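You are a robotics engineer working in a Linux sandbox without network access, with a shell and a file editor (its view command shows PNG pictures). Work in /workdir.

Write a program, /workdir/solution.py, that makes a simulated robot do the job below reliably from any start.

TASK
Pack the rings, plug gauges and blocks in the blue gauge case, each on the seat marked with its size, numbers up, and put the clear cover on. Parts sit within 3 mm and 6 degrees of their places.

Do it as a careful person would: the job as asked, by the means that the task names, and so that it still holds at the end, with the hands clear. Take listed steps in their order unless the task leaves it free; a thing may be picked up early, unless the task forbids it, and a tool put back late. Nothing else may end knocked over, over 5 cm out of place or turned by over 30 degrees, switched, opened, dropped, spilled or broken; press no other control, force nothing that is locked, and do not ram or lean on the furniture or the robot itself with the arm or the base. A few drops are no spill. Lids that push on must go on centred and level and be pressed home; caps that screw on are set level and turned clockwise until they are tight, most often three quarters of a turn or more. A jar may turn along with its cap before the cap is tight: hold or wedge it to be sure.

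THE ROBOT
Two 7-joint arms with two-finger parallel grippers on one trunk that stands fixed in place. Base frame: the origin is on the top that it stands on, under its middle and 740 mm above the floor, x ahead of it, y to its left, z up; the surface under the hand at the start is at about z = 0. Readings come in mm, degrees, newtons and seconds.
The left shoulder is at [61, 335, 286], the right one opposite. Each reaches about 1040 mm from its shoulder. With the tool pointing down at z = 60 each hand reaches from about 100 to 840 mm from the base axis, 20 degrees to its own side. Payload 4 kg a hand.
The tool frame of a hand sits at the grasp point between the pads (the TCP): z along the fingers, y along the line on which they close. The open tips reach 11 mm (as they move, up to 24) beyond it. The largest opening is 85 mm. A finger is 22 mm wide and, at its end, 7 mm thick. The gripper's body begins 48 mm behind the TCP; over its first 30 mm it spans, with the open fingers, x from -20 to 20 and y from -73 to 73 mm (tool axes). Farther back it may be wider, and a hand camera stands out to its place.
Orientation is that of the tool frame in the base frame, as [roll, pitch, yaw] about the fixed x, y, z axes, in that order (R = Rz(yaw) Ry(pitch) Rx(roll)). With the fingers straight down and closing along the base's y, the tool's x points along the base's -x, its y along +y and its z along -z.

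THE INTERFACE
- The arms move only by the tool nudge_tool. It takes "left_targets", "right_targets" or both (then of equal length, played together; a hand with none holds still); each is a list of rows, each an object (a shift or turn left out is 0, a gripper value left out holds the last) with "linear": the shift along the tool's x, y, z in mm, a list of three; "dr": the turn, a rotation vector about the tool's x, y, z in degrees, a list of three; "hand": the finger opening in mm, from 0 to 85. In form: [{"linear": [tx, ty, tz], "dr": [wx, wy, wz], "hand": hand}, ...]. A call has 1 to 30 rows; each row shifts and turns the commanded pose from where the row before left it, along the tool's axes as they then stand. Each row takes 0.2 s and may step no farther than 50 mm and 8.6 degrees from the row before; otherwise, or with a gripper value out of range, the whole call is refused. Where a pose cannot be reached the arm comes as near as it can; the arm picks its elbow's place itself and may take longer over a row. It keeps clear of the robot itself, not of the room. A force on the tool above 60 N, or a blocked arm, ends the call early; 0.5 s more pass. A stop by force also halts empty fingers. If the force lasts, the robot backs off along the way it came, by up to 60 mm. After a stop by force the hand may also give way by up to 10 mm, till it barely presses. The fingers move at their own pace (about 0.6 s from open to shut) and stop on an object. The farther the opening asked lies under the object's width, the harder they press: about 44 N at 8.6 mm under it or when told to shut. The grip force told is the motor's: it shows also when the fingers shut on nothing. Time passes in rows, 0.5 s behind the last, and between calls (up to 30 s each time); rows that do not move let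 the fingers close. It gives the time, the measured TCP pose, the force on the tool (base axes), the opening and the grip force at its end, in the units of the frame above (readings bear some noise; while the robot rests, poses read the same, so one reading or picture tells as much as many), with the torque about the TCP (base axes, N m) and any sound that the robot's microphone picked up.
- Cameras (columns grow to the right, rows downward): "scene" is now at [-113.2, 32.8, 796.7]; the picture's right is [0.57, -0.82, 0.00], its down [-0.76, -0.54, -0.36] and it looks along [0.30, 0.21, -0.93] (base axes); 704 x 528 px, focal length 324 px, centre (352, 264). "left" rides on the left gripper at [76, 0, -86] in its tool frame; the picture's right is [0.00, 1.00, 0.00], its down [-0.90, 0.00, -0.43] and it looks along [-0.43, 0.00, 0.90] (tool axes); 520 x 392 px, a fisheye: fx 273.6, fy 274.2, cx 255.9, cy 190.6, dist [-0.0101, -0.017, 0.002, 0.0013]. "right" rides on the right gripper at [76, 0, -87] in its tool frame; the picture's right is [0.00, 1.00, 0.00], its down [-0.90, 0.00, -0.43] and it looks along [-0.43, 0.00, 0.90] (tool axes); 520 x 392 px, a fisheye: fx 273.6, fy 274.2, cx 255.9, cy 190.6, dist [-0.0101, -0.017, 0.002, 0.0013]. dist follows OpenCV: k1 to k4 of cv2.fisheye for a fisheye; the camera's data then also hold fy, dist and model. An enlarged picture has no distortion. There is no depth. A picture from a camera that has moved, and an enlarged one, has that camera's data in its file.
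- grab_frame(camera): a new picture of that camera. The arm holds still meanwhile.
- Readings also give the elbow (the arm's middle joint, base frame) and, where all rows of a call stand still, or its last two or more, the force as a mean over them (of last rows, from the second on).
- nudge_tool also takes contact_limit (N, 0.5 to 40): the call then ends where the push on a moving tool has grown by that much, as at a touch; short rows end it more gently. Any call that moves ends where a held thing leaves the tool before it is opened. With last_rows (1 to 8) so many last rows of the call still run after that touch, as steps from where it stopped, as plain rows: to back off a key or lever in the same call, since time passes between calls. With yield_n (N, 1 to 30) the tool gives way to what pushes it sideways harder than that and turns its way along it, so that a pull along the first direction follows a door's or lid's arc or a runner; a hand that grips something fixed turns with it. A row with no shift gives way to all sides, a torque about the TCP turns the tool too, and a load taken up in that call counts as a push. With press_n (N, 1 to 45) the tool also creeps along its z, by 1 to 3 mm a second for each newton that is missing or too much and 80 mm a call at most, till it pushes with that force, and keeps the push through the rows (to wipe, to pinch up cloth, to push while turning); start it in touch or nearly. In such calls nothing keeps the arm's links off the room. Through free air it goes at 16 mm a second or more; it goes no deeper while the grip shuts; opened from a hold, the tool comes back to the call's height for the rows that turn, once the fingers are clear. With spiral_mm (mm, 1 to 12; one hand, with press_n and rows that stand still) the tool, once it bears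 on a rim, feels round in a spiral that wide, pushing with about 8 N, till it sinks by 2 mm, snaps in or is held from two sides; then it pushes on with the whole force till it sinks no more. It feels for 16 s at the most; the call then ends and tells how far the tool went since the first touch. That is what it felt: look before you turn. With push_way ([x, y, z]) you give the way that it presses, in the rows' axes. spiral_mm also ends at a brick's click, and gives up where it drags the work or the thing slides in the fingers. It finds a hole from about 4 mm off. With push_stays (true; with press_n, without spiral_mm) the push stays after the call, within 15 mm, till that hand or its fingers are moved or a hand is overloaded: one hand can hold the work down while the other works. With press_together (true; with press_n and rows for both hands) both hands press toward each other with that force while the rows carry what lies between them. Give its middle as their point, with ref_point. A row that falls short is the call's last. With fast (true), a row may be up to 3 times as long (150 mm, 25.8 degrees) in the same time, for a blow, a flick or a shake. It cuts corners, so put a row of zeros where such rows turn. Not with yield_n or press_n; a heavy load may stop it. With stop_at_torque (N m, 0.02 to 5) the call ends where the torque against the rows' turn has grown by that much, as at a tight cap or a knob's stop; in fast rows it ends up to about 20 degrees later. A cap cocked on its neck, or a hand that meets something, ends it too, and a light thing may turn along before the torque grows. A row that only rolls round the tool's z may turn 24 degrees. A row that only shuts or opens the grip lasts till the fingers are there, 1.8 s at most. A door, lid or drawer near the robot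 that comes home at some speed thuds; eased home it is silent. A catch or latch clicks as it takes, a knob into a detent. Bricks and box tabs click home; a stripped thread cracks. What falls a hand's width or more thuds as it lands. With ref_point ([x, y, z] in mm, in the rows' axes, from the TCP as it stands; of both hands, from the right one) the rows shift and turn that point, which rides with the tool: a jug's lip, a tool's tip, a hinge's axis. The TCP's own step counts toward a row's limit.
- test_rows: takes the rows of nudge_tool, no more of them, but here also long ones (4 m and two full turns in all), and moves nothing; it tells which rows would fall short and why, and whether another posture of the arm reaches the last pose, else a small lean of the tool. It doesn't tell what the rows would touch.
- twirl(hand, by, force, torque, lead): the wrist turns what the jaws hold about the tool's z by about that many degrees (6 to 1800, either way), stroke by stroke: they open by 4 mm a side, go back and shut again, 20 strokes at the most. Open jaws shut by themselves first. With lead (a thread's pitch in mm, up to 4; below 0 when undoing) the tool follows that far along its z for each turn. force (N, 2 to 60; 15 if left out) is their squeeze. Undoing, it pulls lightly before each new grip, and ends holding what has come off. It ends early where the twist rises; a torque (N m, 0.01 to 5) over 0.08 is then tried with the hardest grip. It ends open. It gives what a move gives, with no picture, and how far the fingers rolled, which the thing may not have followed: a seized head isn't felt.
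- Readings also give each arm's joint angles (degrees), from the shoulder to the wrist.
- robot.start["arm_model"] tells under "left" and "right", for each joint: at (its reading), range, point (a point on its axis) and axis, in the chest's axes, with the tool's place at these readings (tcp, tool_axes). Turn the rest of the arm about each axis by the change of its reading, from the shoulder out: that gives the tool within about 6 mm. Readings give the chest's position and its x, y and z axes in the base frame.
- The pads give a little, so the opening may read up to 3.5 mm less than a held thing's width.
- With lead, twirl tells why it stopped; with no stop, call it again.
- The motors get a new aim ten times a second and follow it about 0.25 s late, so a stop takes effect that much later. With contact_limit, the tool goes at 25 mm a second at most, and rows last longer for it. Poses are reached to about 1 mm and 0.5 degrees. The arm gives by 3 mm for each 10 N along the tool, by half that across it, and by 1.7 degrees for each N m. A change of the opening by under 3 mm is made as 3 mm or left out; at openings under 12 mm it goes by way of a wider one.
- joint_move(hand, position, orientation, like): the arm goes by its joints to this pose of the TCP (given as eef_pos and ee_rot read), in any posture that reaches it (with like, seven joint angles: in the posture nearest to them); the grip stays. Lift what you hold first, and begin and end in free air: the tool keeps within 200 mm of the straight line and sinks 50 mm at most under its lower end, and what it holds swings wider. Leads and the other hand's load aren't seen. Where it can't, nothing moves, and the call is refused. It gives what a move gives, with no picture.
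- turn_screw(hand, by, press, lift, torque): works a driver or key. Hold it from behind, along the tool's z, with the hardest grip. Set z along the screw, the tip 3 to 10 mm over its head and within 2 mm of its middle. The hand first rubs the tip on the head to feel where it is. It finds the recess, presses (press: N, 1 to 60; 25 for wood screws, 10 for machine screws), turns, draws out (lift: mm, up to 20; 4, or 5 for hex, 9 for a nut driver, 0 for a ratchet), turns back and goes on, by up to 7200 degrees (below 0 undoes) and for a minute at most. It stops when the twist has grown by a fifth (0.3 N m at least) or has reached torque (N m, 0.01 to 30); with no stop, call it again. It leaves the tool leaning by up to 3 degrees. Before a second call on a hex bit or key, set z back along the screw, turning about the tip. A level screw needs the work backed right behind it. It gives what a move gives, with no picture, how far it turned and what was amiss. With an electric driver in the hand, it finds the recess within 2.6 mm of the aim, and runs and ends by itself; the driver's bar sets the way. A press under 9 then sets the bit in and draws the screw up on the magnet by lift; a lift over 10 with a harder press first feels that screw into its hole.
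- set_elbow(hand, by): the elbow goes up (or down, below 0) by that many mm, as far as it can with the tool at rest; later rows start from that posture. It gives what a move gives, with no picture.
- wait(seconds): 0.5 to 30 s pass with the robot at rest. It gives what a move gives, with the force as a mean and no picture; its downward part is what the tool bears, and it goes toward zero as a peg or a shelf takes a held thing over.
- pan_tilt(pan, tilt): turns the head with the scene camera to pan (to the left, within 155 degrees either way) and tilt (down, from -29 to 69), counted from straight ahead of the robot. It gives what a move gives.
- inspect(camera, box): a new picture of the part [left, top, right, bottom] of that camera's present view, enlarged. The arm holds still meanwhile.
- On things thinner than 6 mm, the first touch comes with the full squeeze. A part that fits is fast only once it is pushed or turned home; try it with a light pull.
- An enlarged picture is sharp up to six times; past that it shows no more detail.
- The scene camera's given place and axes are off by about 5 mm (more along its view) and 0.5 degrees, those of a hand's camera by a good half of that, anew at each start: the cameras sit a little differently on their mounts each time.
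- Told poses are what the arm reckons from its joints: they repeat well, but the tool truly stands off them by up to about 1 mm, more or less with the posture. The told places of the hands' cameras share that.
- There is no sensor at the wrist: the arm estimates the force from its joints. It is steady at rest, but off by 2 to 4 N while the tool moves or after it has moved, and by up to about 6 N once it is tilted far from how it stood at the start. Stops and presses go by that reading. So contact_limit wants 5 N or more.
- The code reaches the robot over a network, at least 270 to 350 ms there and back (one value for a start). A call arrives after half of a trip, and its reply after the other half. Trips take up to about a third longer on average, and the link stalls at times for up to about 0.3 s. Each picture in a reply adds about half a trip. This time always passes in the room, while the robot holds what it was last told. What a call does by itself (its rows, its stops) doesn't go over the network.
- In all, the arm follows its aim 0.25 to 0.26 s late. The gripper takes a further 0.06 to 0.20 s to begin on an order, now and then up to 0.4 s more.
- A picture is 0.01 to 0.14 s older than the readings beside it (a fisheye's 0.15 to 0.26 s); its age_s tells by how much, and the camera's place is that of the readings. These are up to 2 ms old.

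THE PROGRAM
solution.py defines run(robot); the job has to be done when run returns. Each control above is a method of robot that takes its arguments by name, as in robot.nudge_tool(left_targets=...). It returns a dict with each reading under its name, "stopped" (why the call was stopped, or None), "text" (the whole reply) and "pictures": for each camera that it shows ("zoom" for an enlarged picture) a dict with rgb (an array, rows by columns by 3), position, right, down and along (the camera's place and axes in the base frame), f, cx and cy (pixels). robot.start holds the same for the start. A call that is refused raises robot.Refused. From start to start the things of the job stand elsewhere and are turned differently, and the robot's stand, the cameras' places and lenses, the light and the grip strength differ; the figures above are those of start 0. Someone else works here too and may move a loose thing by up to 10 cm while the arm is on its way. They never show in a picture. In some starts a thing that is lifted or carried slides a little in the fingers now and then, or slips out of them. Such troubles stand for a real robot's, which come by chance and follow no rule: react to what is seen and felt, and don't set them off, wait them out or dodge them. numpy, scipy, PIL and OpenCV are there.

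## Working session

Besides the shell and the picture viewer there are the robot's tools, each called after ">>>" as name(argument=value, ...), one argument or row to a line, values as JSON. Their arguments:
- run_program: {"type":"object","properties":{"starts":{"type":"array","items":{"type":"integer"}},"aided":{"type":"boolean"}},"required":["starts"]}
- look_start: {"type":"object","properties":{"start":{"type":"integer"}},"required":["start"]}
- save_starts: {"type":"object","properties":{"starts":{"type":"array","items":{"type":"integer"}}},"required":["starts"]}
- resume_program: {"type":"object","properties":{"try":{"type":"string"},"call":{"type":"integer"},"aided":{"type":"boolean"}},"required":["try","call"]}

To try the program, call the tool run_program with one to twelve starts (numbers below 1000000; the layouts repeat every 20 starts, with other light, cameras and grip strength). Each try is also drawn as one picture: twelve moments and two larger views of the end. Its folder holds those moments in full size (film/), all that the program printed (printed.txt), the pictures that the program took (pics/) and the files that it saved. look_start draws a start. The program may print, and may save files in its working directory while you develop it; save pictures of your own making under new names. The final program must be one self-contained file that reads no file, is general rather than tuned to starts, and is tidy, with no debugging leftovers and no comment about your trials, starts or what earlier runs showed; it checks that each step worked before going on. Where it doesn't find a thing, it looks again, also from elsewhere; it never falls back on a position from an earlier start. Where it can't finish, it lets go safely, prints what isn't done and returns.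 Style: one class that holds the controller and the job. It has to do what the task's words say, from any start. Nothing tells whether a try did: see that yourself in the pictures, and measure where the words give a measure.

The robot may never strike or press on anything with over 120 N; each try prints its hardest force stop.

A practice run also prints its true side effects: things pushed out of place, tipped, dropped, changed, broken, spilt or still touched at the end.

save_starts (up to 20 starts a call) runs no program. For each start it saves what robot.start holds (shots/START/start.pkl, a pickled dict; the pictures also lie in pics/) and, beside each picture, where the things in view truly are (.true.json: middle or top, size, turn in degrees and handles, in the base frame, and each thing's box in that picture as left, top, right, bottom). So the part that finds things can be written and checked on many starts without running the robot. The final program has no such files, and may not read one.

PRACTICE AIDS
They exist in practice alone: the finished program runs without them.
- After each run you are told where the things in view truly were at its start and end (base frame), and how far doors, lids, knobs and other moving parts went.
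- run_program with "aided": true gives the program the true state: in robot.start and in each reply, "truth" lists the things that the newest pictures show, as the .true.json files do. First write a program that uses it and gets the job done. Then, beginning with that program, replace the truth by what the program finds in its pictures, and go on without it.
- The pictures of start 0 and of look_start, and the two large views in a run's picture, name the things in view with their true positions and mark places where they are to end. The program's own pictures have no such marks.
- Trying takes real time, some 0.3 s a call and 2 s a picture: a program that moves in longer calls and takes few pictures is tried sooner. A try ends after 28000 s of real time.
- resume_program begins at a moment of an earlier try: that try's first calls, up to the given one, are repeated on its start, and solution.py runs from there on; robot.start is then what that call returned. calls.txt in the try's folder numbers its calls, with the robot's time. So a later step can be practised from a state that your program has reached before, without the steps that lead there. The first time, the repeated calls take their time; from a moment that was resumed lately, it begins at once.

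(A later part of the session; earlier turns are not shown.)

```bash
mkdir -p /workdir/src && cd /workdir/src && cat > p1_model.py <<'EOF'
"""Pack a gauge set into its case and put the clear cover on.

The head camera gives a rough map of the table. Every grasp and insertion is then aimed with the
hand's own camera, by fitting the outlines of the known shapes to its pictures. A planner picks
the arm, the grip and the lean of the hand, so that the hand clears the robot and all other things.
Lengths are in mm, angles in degrees, poses are 4 x 4 matrices in the base frame.
"""
from types import SimpleNamespace as Record

import cv2
import numpy as np
from numpy.linalg import inv, norm
from scipy.ndimage import gaussian_filter1d, map_coordinates
from scipy.optimize import least_squares
from scipy.spatial.transform import Rotation

HANDS = ("left", "right")
SIDE = {"left": 1, "right": -1}
WORK_AREA = (-190, 740, 760)  # least x, greatest x, greatest |y|

# The gauge set. A thing's frame lies in the middle of its foot, with z toward its number.
HEIGHT = {"plug": 62, "ring": 16, "block": 20, "stand": 22, "cover": 102}
RING_OUTSIDE = {20: 45, 25: 50, 30: 56}
BASE_TOP, INSERT_TOP, POST_TOP, LABEL_TOP = 16, 36, 48, 36.4
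SEATS = {  # in the case's frame: where the part's foot comes to rest
    ("block", 40): (-55, 15, 29), ("block", 55): (45, 15, 29),
    ("plug", 12): (-78, 68, 20), ("plug", 14): (-26, 68, 20),
    ("plug", 17): (26, 68, 20), ("plug", 20): (78, 68, 20),
    ("ring", 20): (-74.1, -45, 36), ("ring", 25): (-5.3, -45, 36), ("ring", 30): (68.6, -45, 36),
}
LABELS = {  # in the case's frame: the centre of each seat's white marking, and its half length
    ("block", 40): (-54.9, -1.9, 7), ("block", 55): (44.6, -1.8, 7),
    ("plug", 12): (-79.0, 48.5, 12), ("plug", 14): (-26.8, 48.4, 12),
    ("plug", 17): (24.3, 48.6, 12), ("plug", 20): (77.3, 48.5, 12),
    ("ring", 20): (-74.6, -80.5, 13), ("ring", 25): (-5.8, -80.6, 13), ("ring", 30): (68.3, -80.6, 13),
}
TABLE_COLOUR = np.float32([143, 175, 154])  # the table's green where grey things look grey
LOCKED = 1e-3  # the spread of a freedom that a fit must leave alone


# ---------------------------------------------------------------- poses and solids

def shift(x=0.0, y=0.0, z=0.0):
    pose = np.eye(4)
    pose[:3, 3] = x, y, z
    return pose


def screw(values):
    """The pose given by a shift and a rotation vector."""
    pose = shift(*values[:3])
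    pose[:3, :3] = cv2.Rodrigues(np.radians(np.asarray(values[3:], float)))[0]
    return pose


def turn(x=0.0, y=0.0, z=0.0):
    return screw([0, 0, 0, x, y, z])


def rotation_vector(pose):
    return Rotation.from_matrix(pose[..., :3, :3]).as_rotvec(degrees=True)


def apart(a, b):
    """The distance and the angle between two poses."""
    return norm(a[:3, 3] - b[:3, 3]), norm(rotation_vector(inv(a) @ b))


def apply(pose, points):
    return np.asarray(points, float) @ np.swapaxes(pose[..., :3, :3], -1, -2) + pose[..., None, :3, 3]


def point_of(pose, x=0.0, y=0.0, z=0.0):
    return (pose @ [x, y, z, 1])[:3]


def unit(vectors):
    return vectors / (norm(vectors, axis=-1, keepdims=True) + 1e-12)


def heading(pose):
    return np.degrees(np.arctan2(pose[1, 0], pose[0, 0]))


def lean(pose):
    """The angle between a pose's z and straight up."""
    return np.degrees(np.arccos(np.clip(pose[2, 2], -1, 1)))


def pointing_down(yaw, tilt):
    """A tool that points down, tilted about the line on which its fingers close."""
    return turn(z=yaw) @ turn(y=180 + tilt)


def box(x0, x1, y0, y1, z0, z1):
    low, high = np.array([x0, y0, z0], float), np.array([x1, y1, z1], float)
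    return Record(pose=shift(*(low + high) / 2), half=abs(high - low) / 2, round=False)


def cylinder(radius, z0, z1, x=0, y=0):
    return Record(pose=shift(x, y, (z0 + z1) / 2), half=np.array([radius, radius, abs(z1 - z0) / 2]), round=True)


def rod(a, b, radius):
    a, b = np.asarray(a, float), np.asarray(b, float)
    pose = shift(*(a + b) / 2)
    pose[:3, :3] = Rotation.align_vectors([b - a], [[0, 0, 1]])[0].as_matrix()
    return Record(pose=pose, half=np.array([radius, radius, norm(b - a) / 2]), round=True)


def placed(pose, solids, grow=0.0):
    return [Record(pose=pose @ s.pose, half=s.half + grow, round=s.round) for s in solids]


def circle(radius, z, count=36):
    angles = np.arange(count) * 2 * np.pi / count
    return np.c_[radius * np.cos(angles), radius * np.sin(angles), np.full(count, z)]


def rectangle(x, y, z):
    return np.array([[x, y, z], [-x, y, z], [-x, -y, z], [x, -y, z]], float)


def surface(solids):
    """Points spread over the solids' surfaces, closer together on the slim ones."""
    points = []
    for s in solids:
        spacing = np.clip(1.3 * s.half.min(), 8, 18)
        steps = [np.linspace(-h, h, int(np.ceil(2 * h / spacing)) + 1) for h in s.half]
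        if s.round:
            local = np.vstack([circle(s.half[0], z, int(2 * np.pi * s.half[0] / spacing) + 3) for z in steps[2]])
        else:
            local = np.stack(np.meshgrid(*steps), -1).reshape(-1, 3)
            local = local[(abs(local) >= s.half - 1e-6).any(1)]
        points.append(apply(s.pose, local))
    return np.vstack(points)


def clearance(points, solids, most=60.0):
    """The distance of each point from the nearest solid: below 0 inside it, and no more than most."""
    flat = points.reshape(-1, 3)
    gaps = np.full(len(flat), most)
    low, high = flat.min(0), flat.max(0)
    for s in solids:
        centre, span = s.pose[:3, 3], abs(s.pose[:3, :3]) @ s.half + most
        if (centre - span > high).any() or (centre + span < low).any():
            continue
        near = np.flatnonzero((abs(flat - centre) < span).all(1))
        local = abs((flat[near] - centre) @ s.pose[:3, :3])
        if s.round:
            local[:, 0], local[:, 1] = np.hypot(local[:, 0], local[:, 1]), -1e6
        local -= s.half
        gaps[near] = np.minimum(gaps[near], norm(np.maximum(local, 0), axis=1) + np.minimum(local.max(1), 0))
    return gaps.reshape(points.shape[:-1])


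def hidden(eye, points, solids):
    """Which of the points have one of the solids between them and the eye."""
    result = np.zeros(len(points), bool)
    for s in solids:
        start = (eye - s.pose[:3, 3]) @ s.pose[:3, :3]
        way = (points - eye) @ s.pose[:3, :3] + 1e-9
        a, b = (-s.half - start) / way, (s.half - start) / way
        enter, leave = np.minimum(a, b).max(1), np.maximum(a, b).min(1)
        if s.round:
            square = (way[:, :2] ** 2).sum(1)
            middle = -(way[:, :2] @ start[:2]) / square
            spread = middle ** 2 - (start[:2] @ start[:2] - s.half[0] ** 2) / square
            root = np.sqrt(np.maximum(spread, 0))
            enter, leave = np.maximum(enter, middle - root), np.minimum(leave, middle + root)
        result |= np.maximum(enter, 0) < np.minimum(leave, 1)
    return result


# ---------------------------------------------------------------- the shapes of the things

def grip_width(kind, size):
    return {"plug": max(17, size or 0), "ring": RING_OUTSIDE.get(size), "block": 20, "cover": 16}[kind]


def solids_of(kind, size=None):
    if kind == "plug":
        return [cylinder((size or 17) / 2, 0, 26), cylinder(grip_width(kind, size) / 2, 26, 62)]
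    if kind == "ring":
        return [cylinder(RING_OUTSIDE[size] / 2, 0, 16)]
    if kind == "block":
        return [box(-size / 2, size / 2, -10, 10, 0, 20)]
    if kind == "stand":
        return [box(-105, 105, -25, 25, 0, 22)]
    if kind == "cover":
        return [box(-114.5, 114.5, -94.5, 94.5, 0, 76), box(-35, 35, -8, 8, 76, 102)]
    posts = [cylinder(size / 2, 0, POST_TOP, x, y) for (part, size), (x, y, _) in SEATS.items() if part == "ring"]
    return [box(-118, 118, -98, 98, 0, BASE_TOP), box(-109, 109, -89, 89, 0, INSERT_TOP)] + posts


def outline_of(kind, size=None):
    """The corners of the convex piece of a thing that stands out in a picture by its colour."""
    if kind == "plug":
        radius = grip_width(kind, size) / 2
        return np.vstack([circle(radius - inset, z) for inset, z in ((1.5, 26), (0, 27.5), (0, 61.5), (0.5, 62))])
    if kind == "ring":
        return np.vstack([circle(RING_OUTSIDE[size] / 2, z) for z in (0, 16)])
    if kind == "block":
        return rectangle(size / 2, 10, 20)
    if kind == "stand":
        return rectangle(105, 25, 22)
    if kind == "cover":
        return np.vstack([rectangle(33, 6, 102), rectangle(35, 8, 99), rectangle(35, 8, 77)])
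    return np.vstack([rectangle(109, 89, BASE_TOP), rectangle(109, 89, INSERT_TOP)])


def fingertip(opening):
    """How far the fingertips reach beyond the TCP."""
    return 56 * np.sqrt(1 - (opening / 112 - 0.108) ** 2) - 31.7


def finger_solids(opening):
    tip, y = fingertip(opening), opening / 2
    solids = [box(-20, 20, -44, 44, -100, -48)]
    for s in (1, -1):
        solids += [box(-11, 11, s * y, s * (y + 7), tip - 38, tip),
                   box(-11, 11, s * (y + 7), s * (y + 14), tip - 38, tip - 6),
                   box(-15, 15, s * y, s * (y + 31), tip - 58, tip - 38),
                   box(-19, 19, s * 0.4 * y, s * (58 + 0.35 * y), -92, tip - 58)]
    return solids


WRIST = [cylinder(39, -190, -95), box(66, 101, -17, 17, -116, -82), box(35, 75, -8, 8, -126, -102),
         box(-54, -20, -18, 18, -121, -82), box(20, 82, -48, 48, -185, -138)]
TRUNK = [cylinder(51, 0, 48), cylinder(38, 48, 84), box(-118, 79, -28, 28, 82, 104),
         rod((0, 0, 100), (-185, 0, 860), 24), cylinder(48, 0, 340, 60, 330), cylinder(48, 0, 340, 60, -330)]
TABLE = box(-400, 1200, -1200, 1200, -100, 0)


# ---------------------------------------------------------------- the arms' kinematics

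def forward(arm, joints):
    """For rows of joint angles: the tool's poses, and the joints' points and axes."""
    angles = np.radians(joints - arm.at)
    chain = np.tile(np.eye(4), (len(joints), 1, 1))
    points, axes = np.empty((len(joints), 7, 3)), np.empty((len(joints), 7, 3))
    for j, (point, axis) in enumerate(zip(arm.points, arm.axes)):
        points[:, j], axes[:, j] = chain[:, :3, :3] @ point + chain[:, :3, 3], chain[:, :3, :3] @ axis
        cross = np.cross(np.eye(3), axis)
        step = np.tile(np.eye(4), (len(joints), 1, 1))
        sine, cosine = np.sin(angles[:, j, None, None]), np.cos(angles[:, j, None, None])
        step[:, :3, :3] += sine * cross + (1 - cosine) * (cross @ cross)
        step[:, :3, 3] = point - step[:, :3, :3] @ point
        chain = chain @ step
    return chain @ arm.tool, points, axes


def inverse(arm, tools, joints, rounds):
    """Joint angles near the given ones that reach the tool poses, and whether they do."""
    for _ in range(rounds):
        now, points, axes = forward(arm, joints)
        twist = np.radians(rotation_vector(tools[:, :3, :3] @ now[:, :3, :3].transpose(0, 2, 1)))
        error = np.c_[(tools[:, :3, 3] - now[:, :3, 3]) / 300, twist]
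        rates = np.concatenate([np.cross(axes, now[:, None, :3, 3] - points) / 300, axes], 2)
        step = rates @ np.linalg.solve(rates.transpose(0, 2, 1) @ rates + 2e-3 * np.eye(6), error[..., None])
        step = np.degrees(step[..., 0])
        joints = joints + step / np.maximum(1, abs(step).max(1, keepdims=True) / 25)
    return joints, norm(error, axis=1) < 0.01


def posture(arm, tools, swivel):
    """Elbow-up joint angles for the tool poses, with the elbow swung aside by about swivel."""
    wrist = apply(tools, [[0, 0, -310]])[:, 0] - arm.points[0]
    joints = np.tile([0.0, 25, swivel, 95, 0, 60, 0], (len(tools), 1))
    joints[:, 0] = arm.axes[0, 2] * np.degrees(np.arctan2(wrist[:, 1], wrist[:, 0])) + swivel
    now, _, axes = forward(arm, joints)
    joints[:, 6] = (rotation_vector(tools[:, :3, :3] @ now[:, :3, :3].transpose(0, 2, 1)) * axes[:, 6]).sum(1)
    joints, reached = inverse(arm, tools, joints, 12)
    return (joints + 180) % 360 - 180, reached


def strain(arm, joints):
    """A cost for joints near their ends, a stretched elbow or a straight wrist; infinite past them."""
    room = np.minimum(joints - arm.range[:, 0], arm.range[:, 1] - joints)
    room[:, 3] = np.minimum(3 * (arm.range[3, 1] - joints[:, 3]), joints[:, 3] - 12)
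    room[:, 5] = np.minimum(2 * room[:, 5], joints[:, 5])
    return np.where(room.min(1) < 7, np.inf, (np.maximum(0, 1 - room / 35) ** 2).sum(1) * 3)
EOF
cat > p2_vision.py <<'EOF'


# ---------------------------------------------------------------- pictures

def project(view, points):
    x, y, z = ((points - view.pose[:3, 3]) @ view.pose[:3, :3]).T
    if view.dist is None:
        scale = 1 / np.maximum(z, 1e-3)
    else:
        radius = np.hypot(x, y) + 1e-9
        angle = np.minimum(np.arctan2(radius, z), 1.4)
        scale = angle * np.polyval([*view.dist[::-1], 1], angle ** 2) / radius
    return np.c_[x * scale, y * scale] * view.focal + view.centre


def on_level(view, pixels, z):
    """The points at height z that the pixels show."""
    flat = (np.atleast_2d(pixels) - view.centre) / view.focal
    rays = np.c_[flat, np.ones(len(flat))]
    if view.dist is not None:
        angle = radius = norm(flat, axis=1) + 1e-9
        for _ in range(4):
            angle = radius / np.polyval([*view.dist[::-1], 1], angle ** 2)
        rays = np.c_[flat * (np.sin(angle) / radius)[:, None], np.cos(angle)]
    rays = rays @ view.pose[:3, :3].T
    return view.pose[:3, 3] + rays * ((z - view.pose[2, 3]) / np.minimum(rays[:, 2], -1e-3))[:, None]


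def in_frame(view, pixels, margin=3):
    inside = ((pixels > margin) & (pixels < np.array(view.rgb.shape[1::-1]) - 1 - margin)).all(1)
    if view.dist is not None:
        inside &= norm((pixels - view.centre) / view.focal, axis=1) < 0.97
    return inside


def pixel_size(view, point):
    return norm(point - view.pose[:3, 3]) / view.focal[0]


def sample(image, pixels):
    return map_coordinates(image, [pixels[..., 1], pixels[..., 0]], order=1, mode="nearest")


def tone(view, name):
    """A picture of one value in which a kind of thing is brighter than what lies round it."""
    if name not in view.tones:
        red, green, blue = cv2.split(view.rgb)
        image = {"warm": lambda: red - green, "blue": lambda: blue - green, "dark": lambda: -view.rgb.max(2),
                 "pale": lambda: np.minimum(red, blue), "print": lambda: np.minimum(red, green)}[name]()
        view.tones[name] = cv2.GaussianBlur(image, (0, 0), 0.6)
    return view.tones[name]


def colour_mask(view, kind):
    red, green, blue = cv2.split(cv2.GaussianBlur(view.rgb, (0, 0), 0.7))
    brightest = np.maximum(np.maximum(red, green), blue)
    if kind == "plug":
        return (red > 1.75 * green) & (red > 1.5 * blue) & (red > 45)
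    if kind == "case":
        return (blue > 1.2 * green) & (blue > 1.5 * red)
    if kind in ("ring", "cover"):
        return (brightest < np.where(red > 0.89 * green, 112, 66)) & (blue < 1.25 * red + 4) & (red < 1.25 * blue + 4)
    return (red > 0.915 * green) & (red < 1.15 * green) & (abs(blue - green) < 0.13 * green) & (green > 85)


def patch(view, pose, half_x, half_y, step, name):
    """A tone on the pose's xy plane round its origin, and the plane's coordinates of those values."""
    x, y = np.meshgrid(np.arange(-half_x, half_x + 1e-6, step), np.arange(-half_y, half_y + 1e-6, step))
    pixels = project(view, apply(pose, np.c_[x.ravel(), y.ravel(), np.zeros(x.size)]))
    return sample(tone(view, name), pixels).reshape(x.shape), x, y


def glyphs(view, pose, half_x, half_y, radius=np.inf):
    """White print round the pose's origin, brought to a standard size and turn; None if there is none."""
    values, x, y = patch(view, pose, half_x, half_y, half_x / 80, "print")
    within = np.hypot(x, y) < radius
    ground, peak = np.percentile(values[within], [30, 97])
    if peak - ground < 30:
        return None
    ink = np.clip((values - ground) / (peak - ground) - 0.25, 0, 0.6) * within
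    spots = np.argwhere(ink > 0)[:, ::-1]
    weights = ink[ink > 0]
    spreads, axes = np.linalg.eigh(np.cov(spots.T, aweights=weights))
    along = axes[:, 1]
    u, v = np.meshgrid(np.linspace(-2.1, 2.1, 72), np.linspace(-2.3, 2.3, 28))
    grid = (np.average(spots, 0, weights) + u[..., None] * along * np.sqrt(spreads[1])
            + v[..., None] * [-along[1], along[0]] * np.sqrt(spreads[0]))
    text = cv2.GaussianBlur(sample(ink, grid), (0, 0), 1.2)
    return (text - text.mean()) / norm(text - text.mean())


# ---------------------------------------------------------------- fitting shapes to pictures
# A mark is a row: a point of the thing (3), a direction in the picture (2), how far along that
# direction the point was seen (1) and a weight (1), which is 0 if it was sought and not found.

def seek(view, image, points, pixels, normals, reach, least, ridge=0.0):
    """Marks where the image falls off along the normals, or where it has a ridge of that half width."""
    wing = max(1.5, 2 * np.max(ridge))
    steps = np.arange(-np.ceil(reach + wing), np.ceil(reach + wing) + 0.1, 0.5)

    def line(offset):
        along = steps + np.reshape(offset, (-1, 1))
        return sample(image, pixels[:, None] + along[..., None] * normals[:, None])

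    if np.any(ridge):
        strength = gaussian_filter1d(line(0) - np.maximum(line(-2 * ridge), line(2 * ridge)), 1.5, axis=1)
    else:
        strength = line(-1.2) - line(1.2)
    peaks = (strength >= np.roll(strength, 1, 1)) & (strength >= np.roll(strength, -1, 1)) & (abs(steps) <= reach)
    liking = np.where(peaks, np.minimum(strength, 4 * least) + 0.1 * strength, 0) * np.exp(-(steps / reach) ** 2)
    rows, best = np.arange(len(points)), liking.argmax(1).clip(1, len(steps) - 2)
    before, top, after = (strength[rows, best + k] for k in (-1, 0, 1))
    found = steps[best] + 0.25 * np.clip((after - before) / np.maximum(2 * top - before - after, 1e-6), -1, 1)
    return np.c_[points, normals, (pixels * normals).sum(1) + found, (top > least) & peaks[rows, best]]


def in_sight(view, points, behind_too=False, grow=0.0):
    """Which points the view shows; behind_too also leaves out those seen against the view's own fingers."""
    eye = view.pose[:3, 3]
    ends = eye + 2 * (points - eye) if behind_too else points
    fingers = placed(np.eye(4), view.fingers, grow)
    return in_frame(view, project(view, points)) & ~hidden(eye, ends, fingers) & ~hidden(eye, points, view.screens)


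def outline_marks(view, thing, pose, reach):
    """Marks along the silhouette of the thing's outline."""
    corners = outline_of(thing.kind, thing.size)
    rays = unit(apply(pose, corners) - view.pose[:3, 3])
    ahead = unit(rays.mean(0))
    right = unit(np.cross(view.pose[:3, 1], ahead))
    flat = rays @ np.c_[right, np.cross(ahead, right)] / np.maximum(rays @ ahead, 0.02)[:, None]
    order = cv2.convexHull(np.float32(flat * 1000), returnPoints=False).ravel()
    loop = corners[np.r_[order, order[0]]]
    length = np.r_[0, np.cumsum(norm(np.diff(loop, axis=0), axis=1))]
    stations = (np.arange(90) + 0.5) * length[-1] / 90
    points, onward = (np.stack([np.interp(stations + d, length, axis) for axis in loop.T], 1) for d in (0, 0.05))
    grow = -1.0 if thing.kind == "plug" else 1.5
    shown = in_sight(view, apply(pose, points), thing.kind in ("ring", "cover"), grow)
    points, onward = points[shown], onward[shown]
    pixels = project(view, apply(pose, points))
    tangents = unit(project(view, apply(pose, onward)) - pixels)
    name, least = {"plug": ("warm", 22), "ring": ("dark", 14), "cover": ("dark", 14), "case": ("blue", 12)}.get(
        thing.kind, ("warm", 5))
    return seek(view, tone(view, name), points, pixels, tangents[:, ::-1] * [1, -1], reach, least)


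def rim_marks(view, pose, reach):
    """Marks along the pale band round the cover's foot."""
    corners = rectangle(112.9, 92.9, 4.5)
    shares = np.linspace(0.06, 0.94, 24)[:, None]
    points = np.vstack([a + shares * (b - a) for a, b in zip(corners, np.roll(corners, 1, 0))])
    ways = np.repeat(unit(np.roll(corners, 1, 0) - corners), len(shares), 0)
    shown = in_sight(view, apply(pose, points), grow=4)
    points, ways = points[shown], ways[shown]
    if not len(points):
        return np.zeros((0, 7))
    world = apply(pose, points)
    pixels = project(view, world)
    normals = unit(project(view, apply(pose, points + ways)) - pixels)[:, ::-1] * [1, -1]
    half_width = np.maximum(1, 2.2 * view.focal[0] / norm(world - view.pose[:3, 3], axis=1))
    return seek(view, tone(view, "pale"), points, pixels, normals, reach, 4, half_width)


def label_marks(view, pose):
    """Two marks for the centre of each seat's marking that is wholly in sight."""
    marks = []
    for x, y, half in LABELS.values():
        label = pose @ shift(x, y, LABEL_TOP)
        border = np.vstack([rectangle(half + 1, 6, 0), rectangle(half / 2, 6, 0), rectangle(0, 6, 0)])
        if not in_sight(view, apply(label, border), grow=1.5).all() or pixel_size(view, point_of(label)) > 1.3:
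            continue
        for _ in range(3):
            values, u, v = patch(view, label, half + 2.5, 7, 0.25, "print")
            ink = np.clip(values - np.percentile(values, 25) - 15, 0, None) + 1e-6
            label = label @ shift(np.average(u, weights=ink), np.average(v, weights=ink))
        spread = np.sqrt(np.average(u ** 2, weights=ink)) / half
        edge = np.r_[ink[0], ink[-1], ink[:, 0], ink[:, -1]].max() / ink.max()
        if ink.max() > 50 and edge < 0.25 and 0.44 < spread < 0.6:
            column, row = project(view, point_of(label)[None])[0]
            marks += [[x, y, LABEL_TOP, 1, 0, column, 8], [x, y, LABEL_TOP, 0, 1, row, 8]]
    return np.reshape(marks, (-1, 7))


def marks_of(view, thing, pose, reach):
    marks = outline_marks(view, thing, pose, reach)
    if thing.kind == "cover":
        marks[:, 6] *= 0.1
        return np.vstack([marks, rim_marks(view, pose, reach)])
    if thing.kind == "case" and reach * pixel_size(view, pose[:3, 3]) < 3.5:
        return np.vstack([marks, label_marks(view, pose)])
    return marks


def misses(view, marks, pose):
    return (project(view, apply(pose, marks[:, :3])) * marks[:, 3:5]).sum(1) - marks[:, 5]


def fit(views, thing, spread, reach, axes=np.eye(4)):
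    """The thing moved so that it matches the views, with the share of its marks that agree as its score.

    spread tells how far it may shift along and turn about the given axes, and reach how far off it may be."""
    middle = apply(thing.pose, outline_of(thing.kind, thing.size)).mean(0)
    pivot = shift(*middle)
    pivot[:3, :3] = axes[:3, :3]
    start, prior, change = inv(pivot) @ thing.pose, 1 / np.square(spread), np.zeros(6)
    sizes = [pixel_size(view, middle) for view in views]

    def errors(values):
        pose = pivot @ screw(values) @ start
        return np.concatenate([misses(view, m, pose) for view, m in zip(views, marks)])

    for share in (1, 0.6, 0.3, 0.15, 0):
        reaches = [max(2.5, share * reach / size) for size in sizes]
        marks = [marks_of(view, thing, pivot @ screw(change) @ start, r) for view, r in zip(views, reaches)]
        weights = np.concatenate([m[:, 6] for m in marks])
        soft = np.concatenate([np.full(len(m), r / 4) for m, r in zip(marks, reaches)])
        error = errors(change)
        rates = np.stack([(errors(change + 0.01 * step) - error) / 0.01 for step in np.eye(6)], 1)
        for _ in range(4):
            weighted = rates.T * weights / (1 + (error / soft) ** 2)
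            step = np.linalg.solve(weighted @ rates + np.diag(prior), weighted @ error + prior * change)
            change, error = change - step, error - rates @ step
    tolerance = np.concatenate([np.full(len(m), max(0.8, 0.35 / size)) for m, size in zip(marks, sizes)])
    agreeing = (weights > 0) / (1 + (error / tolerance) ** 4)
    return Record(**{**vars(thing), "pose": pivot @ screw(change) @ start, "marks": marks, "seen": len(error),
                     "score": agreeing.sum() / max(len(error), 25)})
EOF
```

```text
(no output)
```

```bash
cd /workdir; ls . src dev runs; cat src/p1_model.py
```

```text
.:
dev
pics
runs
shots
solution.py
src
start0

dev:
base.py
cal.pkl
calib0.py
calib1.py
calib2.py
cam.py
casemed.npy
col.py
mont.py
side.py
side2.py

runs:
002_start1
003_start0
004_start0
005_start0
006_start0
007_start0
008_start0

src:
p1_model.py
p2_vision.py
"""Pack a gauge set into its case and put the clear cover on.

The head camera gives a rough map of the table. Every grasp and insertion is then aimed with the
hand's own camera, by fitting the outlines of the known shapes to its pictures. A planner picks
the arm, the grip and the lean of the hand, so that the hand clears the robot and all other things.
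Lengths are in mm, angles in degrees, poses are 4 x 4 matrices in the base frame.
"""
from types import SimpleNamespace as Record

import cv2
import numpy as np
from numpy.linalg import inv, norm
from scipy.ndimage import gaussian_filter1d, map_coordinates
from scipy.optimize import least_squares
from scipy.spatial.transform import Rotation

HANDS = ("left", "right")
SIDE = {"left": 1, "right": -1}
WORK_AREA = (-190, 740, 760)  # least x, greatest x, greatest |y|

# The gauge set. A thing's frame lies in the middle of its foot, with z toward its number.
HEIGHT = {"plug": 62, "ring": 16, "block": 20, "stand": 22, "cover": 102}
RING_OUTSIDE = {20: 45, 25: 50, 30: 56}
BASE_TOP, INSERT_TOP, POST_TOP, LABEL_TOP = 16, 36, 48, 36.4
SEATS = {  # in the case's frame: where the part's foot comes to rest
    ("block", 40): (-55, 15, 29), ("block", 55): (45, 15, 29),
    ("plug", 12): (-78, 68, 20), ("plug", 14): (-26, 68, 20),
    ("plug", 17): (26, 68, 20), ("plug", 20): (78, 68, 20),
    ("ring", 20): (-74.1, -45, 36), ("ring", 25): (-5.3, -45, 36), ("ring", 30): (68.6, -45, 36),
}
LABELS = {  # in the case's frame: the centre of each seat's white marking, and its half length
    ("block", 40): (-54.9, -1.9, 7), ("block", 55): (44.6, -1.8, 7),
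    ("plug", 12): (-79.0, 48.5, 12), ("plug", 14): (-26.8, 48.4, 12),
    ("plug", 17): (24.3, 48.6, 12), ("plug", 20): (77.3, 48.5, 12),
    ("ring", 20): (-74.6, -80.5, 13), ("ring", 25): (-5.8, -80.6, 13), ("ring", 30): (68.3, -80.6, 13),
}
TABLE_COLOUR = np.float32([143, 175, 154])  # the table's green where grey things look grey
LOCKED = 1e-3  # the spread of a freedom that a fit must leave alone


# ---------------------------------------------------------------- poses and solids

def shift(x=0.0, y=0.0, z=0.0):
    pose = np.eye(4)
    pose[:3, 3] = x, y, z
    return pose


def screw(values):
    """The pose given by a shift and a rotation vector."""
    pose = shift(*values[:3])
    pose[:3, :3] = cv2.Rodrigues(np.radians(np.asarray(values[3:], float)))[0]
    return pose


def turn(x=0.0, y=0.0, z=0.0):
    return screw([0, 0, 0, x, y, z])


def rotation_vector(pose):
    return Rotation.from_matrix(pose[..., :3, :3]).as_rotvec(degrees=True)


def apart(a, b):
    """The distance and the angle between two poses."""
    return norm(a[:3, 3] - b[:3, 3]), norm(rotation_vector(inv(a) @ b))


def apply(pose, points):
    return np.asarray(points, float) @ np.swapaxes(pose[..., :3, :3], -1, -2) + pose[..., None, :3, 3]


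def point_of(pose, x=0.0, y=0.0, z=0.0):
    return (pose @ [x, y, z, 1])[:3]


def unit(vectors):
    return vectors / (norm(vectors, axis=-1, keepdims=True) + 1e-12)


def heading(pose):
    return np.degrees(np.arctan2(pose[1, 0], pose[0, 0]))


def lean(pose):
    """The angle between a pose's z and straight up."""
    return np.degrees(np.arccos(np.clip(pose[2, 2], -1, 1)))


def pointing_down(yaw, tilt):
    """A tool that points down, tilted about the line on which its fingers close."""
    return turn(z=yaw) @ turn(y=180 + tilt)


def box(x0, x1, y0, y1, z0, z1):
    low, high = np.array([x0, y0, z0], float), np.array([x1, y1, z1], float)
    return Record(pose=shift(*(low + high) / 2), half=abs(high - low) / 2, round=False)


def cylinder(radius, z0, z1, x=0, y=0):
    return Record(pose=shift(x, y, (z0 + z1) / 2), half=np.array([radius, radius, abs(z1 - z0) / 2]), round=True)


def rod(a, b, radius):
    a, b = np.asarray(a, float), np.asarray(b, float)
    pose = shift(*(a + b) / 2)
    pose[:3, :3] = Rotation.align_vectors([b - a], [[0, 0, 1]])[0].as_matrix()
    return Record(pose=pose, half=np.array([radius, radius, norm(b - a) / 2]), round=True)


def placed(pose, solids, grow=0.0):
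    return [Record(pose=pose @ s.pose, half=s.half + grow, round=s.round) for s in solids]


def circle(radius, z, count=36):
    angles = np.arange(count) * 2 * np.pi / count
    return np.c_[radius * np.cos(angles), radius * np.sin(angles), np.full(count, z)]


def rectangle(x, y, z):
    return np.array([[x, y, z], [-x, y, z], [-x, -y, z], [x, -y, z]], float)


def surface(solids):
    """Points spread over the solids' surfaces, closer together on the slim ones."""
    points = []
    for s in solids:
        spacing = np.clip(1.3 * s.half.min(), 8, 18)
        steps = [np.linspace(-h, h, int(np.ceil(2 * h / spacing)) + 1) for h in s.half]
        if s.round:
            local = np.vstack([circle(s.half[0], z, int(2 * np.pi * s.half[0] / spacing) + 3) for z in steps[2]])
        else:
            local = np.stack(np.meshgrid(*steps), -1).reshape(-1, 3)
            local = local[(abs(local) >= s.half - 1e-6).any(1)]
        points.append(apply(s.pose, local))
    return np.vstack(points)


def clearance(points, solids, most=60.0):
    """The distance of each point from the nearest solid: below 0 inside it, and no more than most."""
    flat = points.reshape(-1, 3)
    gaps = np.full(len(flat), most)
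    low, high = flat.min(0), flat.max(0)
    for s in solids:
        centre, span = s.pose[:3, 3], abs(s.pose[:3, :3]) @ s.half + most
        if (centre - span > high).any() or (centre + span < low).any():
            continue
        near = np.flatnonzero((abs(flat - centre) < span).all(1))
        local = abs((flat[near] - centre) @ s.pose[:3, :3])
        if s.round:
            local[:, 0], local[:, 1] = np.hypot(local[:, 0], local[:, 1]), -1e6
        local -= s.half
        gaps[near] = np.minimum(gaps[near], norm(np.maximum(local, 0), axis=1) + np.minimum(local.max(1), 0))
    return gaps.reshape(points.shape[:-1])


def hidden(eye, points, solids):
    """Which of the points have one of the solids between them and the eye."""
    result = np.zeros(len(points), bool)
    for s in solids:
        start = (eye - s.pose[:3, 3]) @ s.pose[:3, :3]
        way = (points - eye) @ s.pose[:3, :3] + 1e-9
        a, b = (-s.half - start) / way, (s.half - start) / way
        enter, leave = np.minimum(a, b).max(1), np.maximum(a, b).min(1)
        if s.round:
            square = (way[:, :2] ** 2).sum(1)
            middle = -(way[:, :2] @ start[:2]) / square
            spread = middle ** 2 - (start[:2] @ start[:2] - s.half[0] ** 2) / square
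            root = np.sqrt(np.maximum(spread, 0))
            enter, leave = np.maximum(enter, middle - root), np.minimum(leave, middle + root)
        result |= np.maximum(enter, 0) < np.minimum(leave, 1)
    return result


# ---------------------------------------------------------------- the shapes of the things

def grip_width(kind, size):
    return {"plug": max(17, size or 0), "ring": RING_OUTSIDE.get(size), "block": 20, "cover": 16}[kind]


def solids_of(kind, size=None):
    if kind == "plug":
        return [cylinder((size or 17) / 2, 0, 26), cylinder(grip_width(kind, size) / 2, 26, 62)]
    if kind == "ring":
        return [cylinder(RING_OUTSIDE[size] / 2, 0, 16)]
    if kind == "block":
        return [box(-size / 2, size / 2, -10, 10, 0, 20)]
    if kind == "stand":
        return [box(-105, 105, -25, 25, 0, 22)]
    if kind == "cover":
        return [box(-114.5, 114.5, -94.5, 94.5, 0, 76), box(-35, 35, -8, 8, 76, 102)]
    posts = [cylinder(size / 2, 0, POST_TOP, x, y) for (part, size), (x, y, _) in SEATS.items() if part == "ring"]
    return [box(-118, 118, -98, 98, 0, BASE_TOP), box(-109, 109, -89, 89, 0, INSERT_TOP)] + posts


def outline_of(kind, size=None):
    """The corners of the convex piece of a thing that stands out in a picture by its colour."""
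    if kind == "plug":
        radius = grip_width(kind, size) / 2
        return np.vstack([circle(radius - inset, z) for inset, z in ((1.5, 26), (0, 27.5), (0, 61.5), (0.5, 62))])
    if kind == "ring":
        return np.vstack([circle(RING_OUTSIDE[size] / 2, z) for z in (0, 16)])
    if kind == "block":
        return rectangle(size / 2, 10, 20)
    if kind == "stand":
        return rectangle(105, 25, 22)
    if kind == "cover":
        return np.vstack([rectangle(33, 6, 102), rectangle(35, 8, 99), rectangle(35, 8, 77)])
    return np.vstack([rectangle(109, 89, BASE_TOP), rectangle(109, 89, INSERT_TOP)])


def fingertip(opening):
    """How far the fingertips reach beyond the TCP."""
    return 56 * np.sqrt(1 - (opening / 112 - 0.108) ** 2) - 31.7


def finger_solids(opening):
    tip, y = fingertip(opening), opening / 2
    solids = [box(-20, 20, -44, 44, -100, -48)]
    for s in (1, -1):
        solids += [box(-11, 11, s * y, s * (y + 7), tip - 38, tip),
                   box(-11, 11, s * (y + 7), s * (y + 14), tip - 38, tip - 6),
                   box(-15, 15, s * y, s * (y + 31), tip - 58, tip - 38),
                   box(-19, 19, s * 0.4 * y, s * (58 + 0.35 * y), -92, tip - 58)]
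    return solids


WRIST = [cylinder(39, -190, -95), box(66, 101, -17, 17, -116, -82), box(35, 75, -8, 8, -126, -102),
         box(-54, -20, -18, 18, -121, -82), box(20, 82, -48, 48, -185, -138)]
TRUNK = [cylinder(51, 0, 48), cylinder(38, 48, 84), box(-118, 79, -28, 28, 82, 104),
         rod((0, 0, 100), (-185, 0, 860), 24), cylinder(48, 0, 340, 60, 330), cylinder(48, 0, 340, 60, -330)]
TABLE = box(-400, 1200, -1200, 1200, -100, 0)


# ---------------------------------------------------------------- the arms' kinematics

def forward(arm, joints):
    """For rows of joint angles: the tool's poses, and the joints' points and axes."""
    angles = np.radians(joints - arm.at)
    chain = np.tile(np.eye(4), (len(joints), 1, 1))
    points, axes = np.empty((len(joints), 7, 3)), np.empty((len(joints), 7, 3))
    for j, (point, axis) in enumerate(zip(arm.points, arm.axes)):
        points[:, j], axes[:, j] = chain[:, :3, :3] @ point + chain[:, :3, 3], chain[:, :3, :3] @ axis
        cross = np.cross(np.eye(3), axis)
        step = np.tile(np.eye(4), (len(joints), 1, 1))
        sine, cosine = np.sin(angles[:, j, None, None]), np.cos(angles[:, j, None, None])
        step[:, :3, :3] += sine * cross + (1 - cosine) * (cross @ cross)
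        step[:, :3, 3] = point - step[:, :3, :3] @ point
        chain = chain @ step
    return chain @ arm.tool, points, axes


def inverse(arm, tools, joints, rounds):
    """Joint angles near the given ones that reach the tool poses, and whether they do."""
    for _ in range(rounds):
        now, points, axes = forward(arm, joints)
        twist = np.radians(rotation_vector(tools[:, :3, :3] @ now[:, :3, :3].transpose(0, 2, 1)))
        error = np.c_[(tools[:, :3, 3] - now[:, :3, 3]) / 300, twist]
        rates = np.concatenate([np.cross(axes, now[:, None, :3, 3] - points) / 300, axes], 2)
        step = rates @ np.linalg.solve(rates.transpose(0, 2, 1) @ rates + 2e-3 * np.eye(6), error[..., None])
        step = np.degrees(step[..., 0])
        joints = joints + step / np.maximum(1, abs(step).max(1, keepdims=True) / 25)
    return joints, norm(error, axis=1) < 0.01


def posture(arm, tools, swivel):
    """Elbow-up joint angles for the tool poses, with the elbow swung aside by about swivel."""
    wrist = apply(tools, [[0, 0, -310]])[:, 0] - arm.points[0]
    joints = np.tile([0.0, 25, swivel, 95, 0, 60, 0], (len(tools), 1))
    joints[:, 0] = arm.axes[0, 2] * np.degrees(np.arctan2(wrist[:, 1], wrist[:, 0])) + swivel
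    now, _, axes = forward(arm, joints)
    joints[:, 6] = (rotation_vector(tools[:, :3, :3] @ now[:, :3, :3].transpose(0, 2, 1)) * axes[:, 6]).sum(1)
    joints, reached = inverse(arm, tools, joints, 12)
    return (joints + 180) % 360 - 180, reached


def strain(arm, joints):
    """A cost for joints near their ends, a stretched elbow or a straight wrist; infinite past them."""
    room = np.minimum(joints - arm.range[:, 0], arm.range[:, 1] - joints)
    room[:, 3] = np.minimum(3 * (arm.range[3, 1] - joints[:, 3]), joints[:, 3] - 12)
    room[:, 5] = np.minimum(2 * room[:, 5], joints[:, 5])
    return np.where(room.min(1) < 7, np.inf, (np.maximum(0, 1 - room / 35) ** 2).sum(1) * 3)
```

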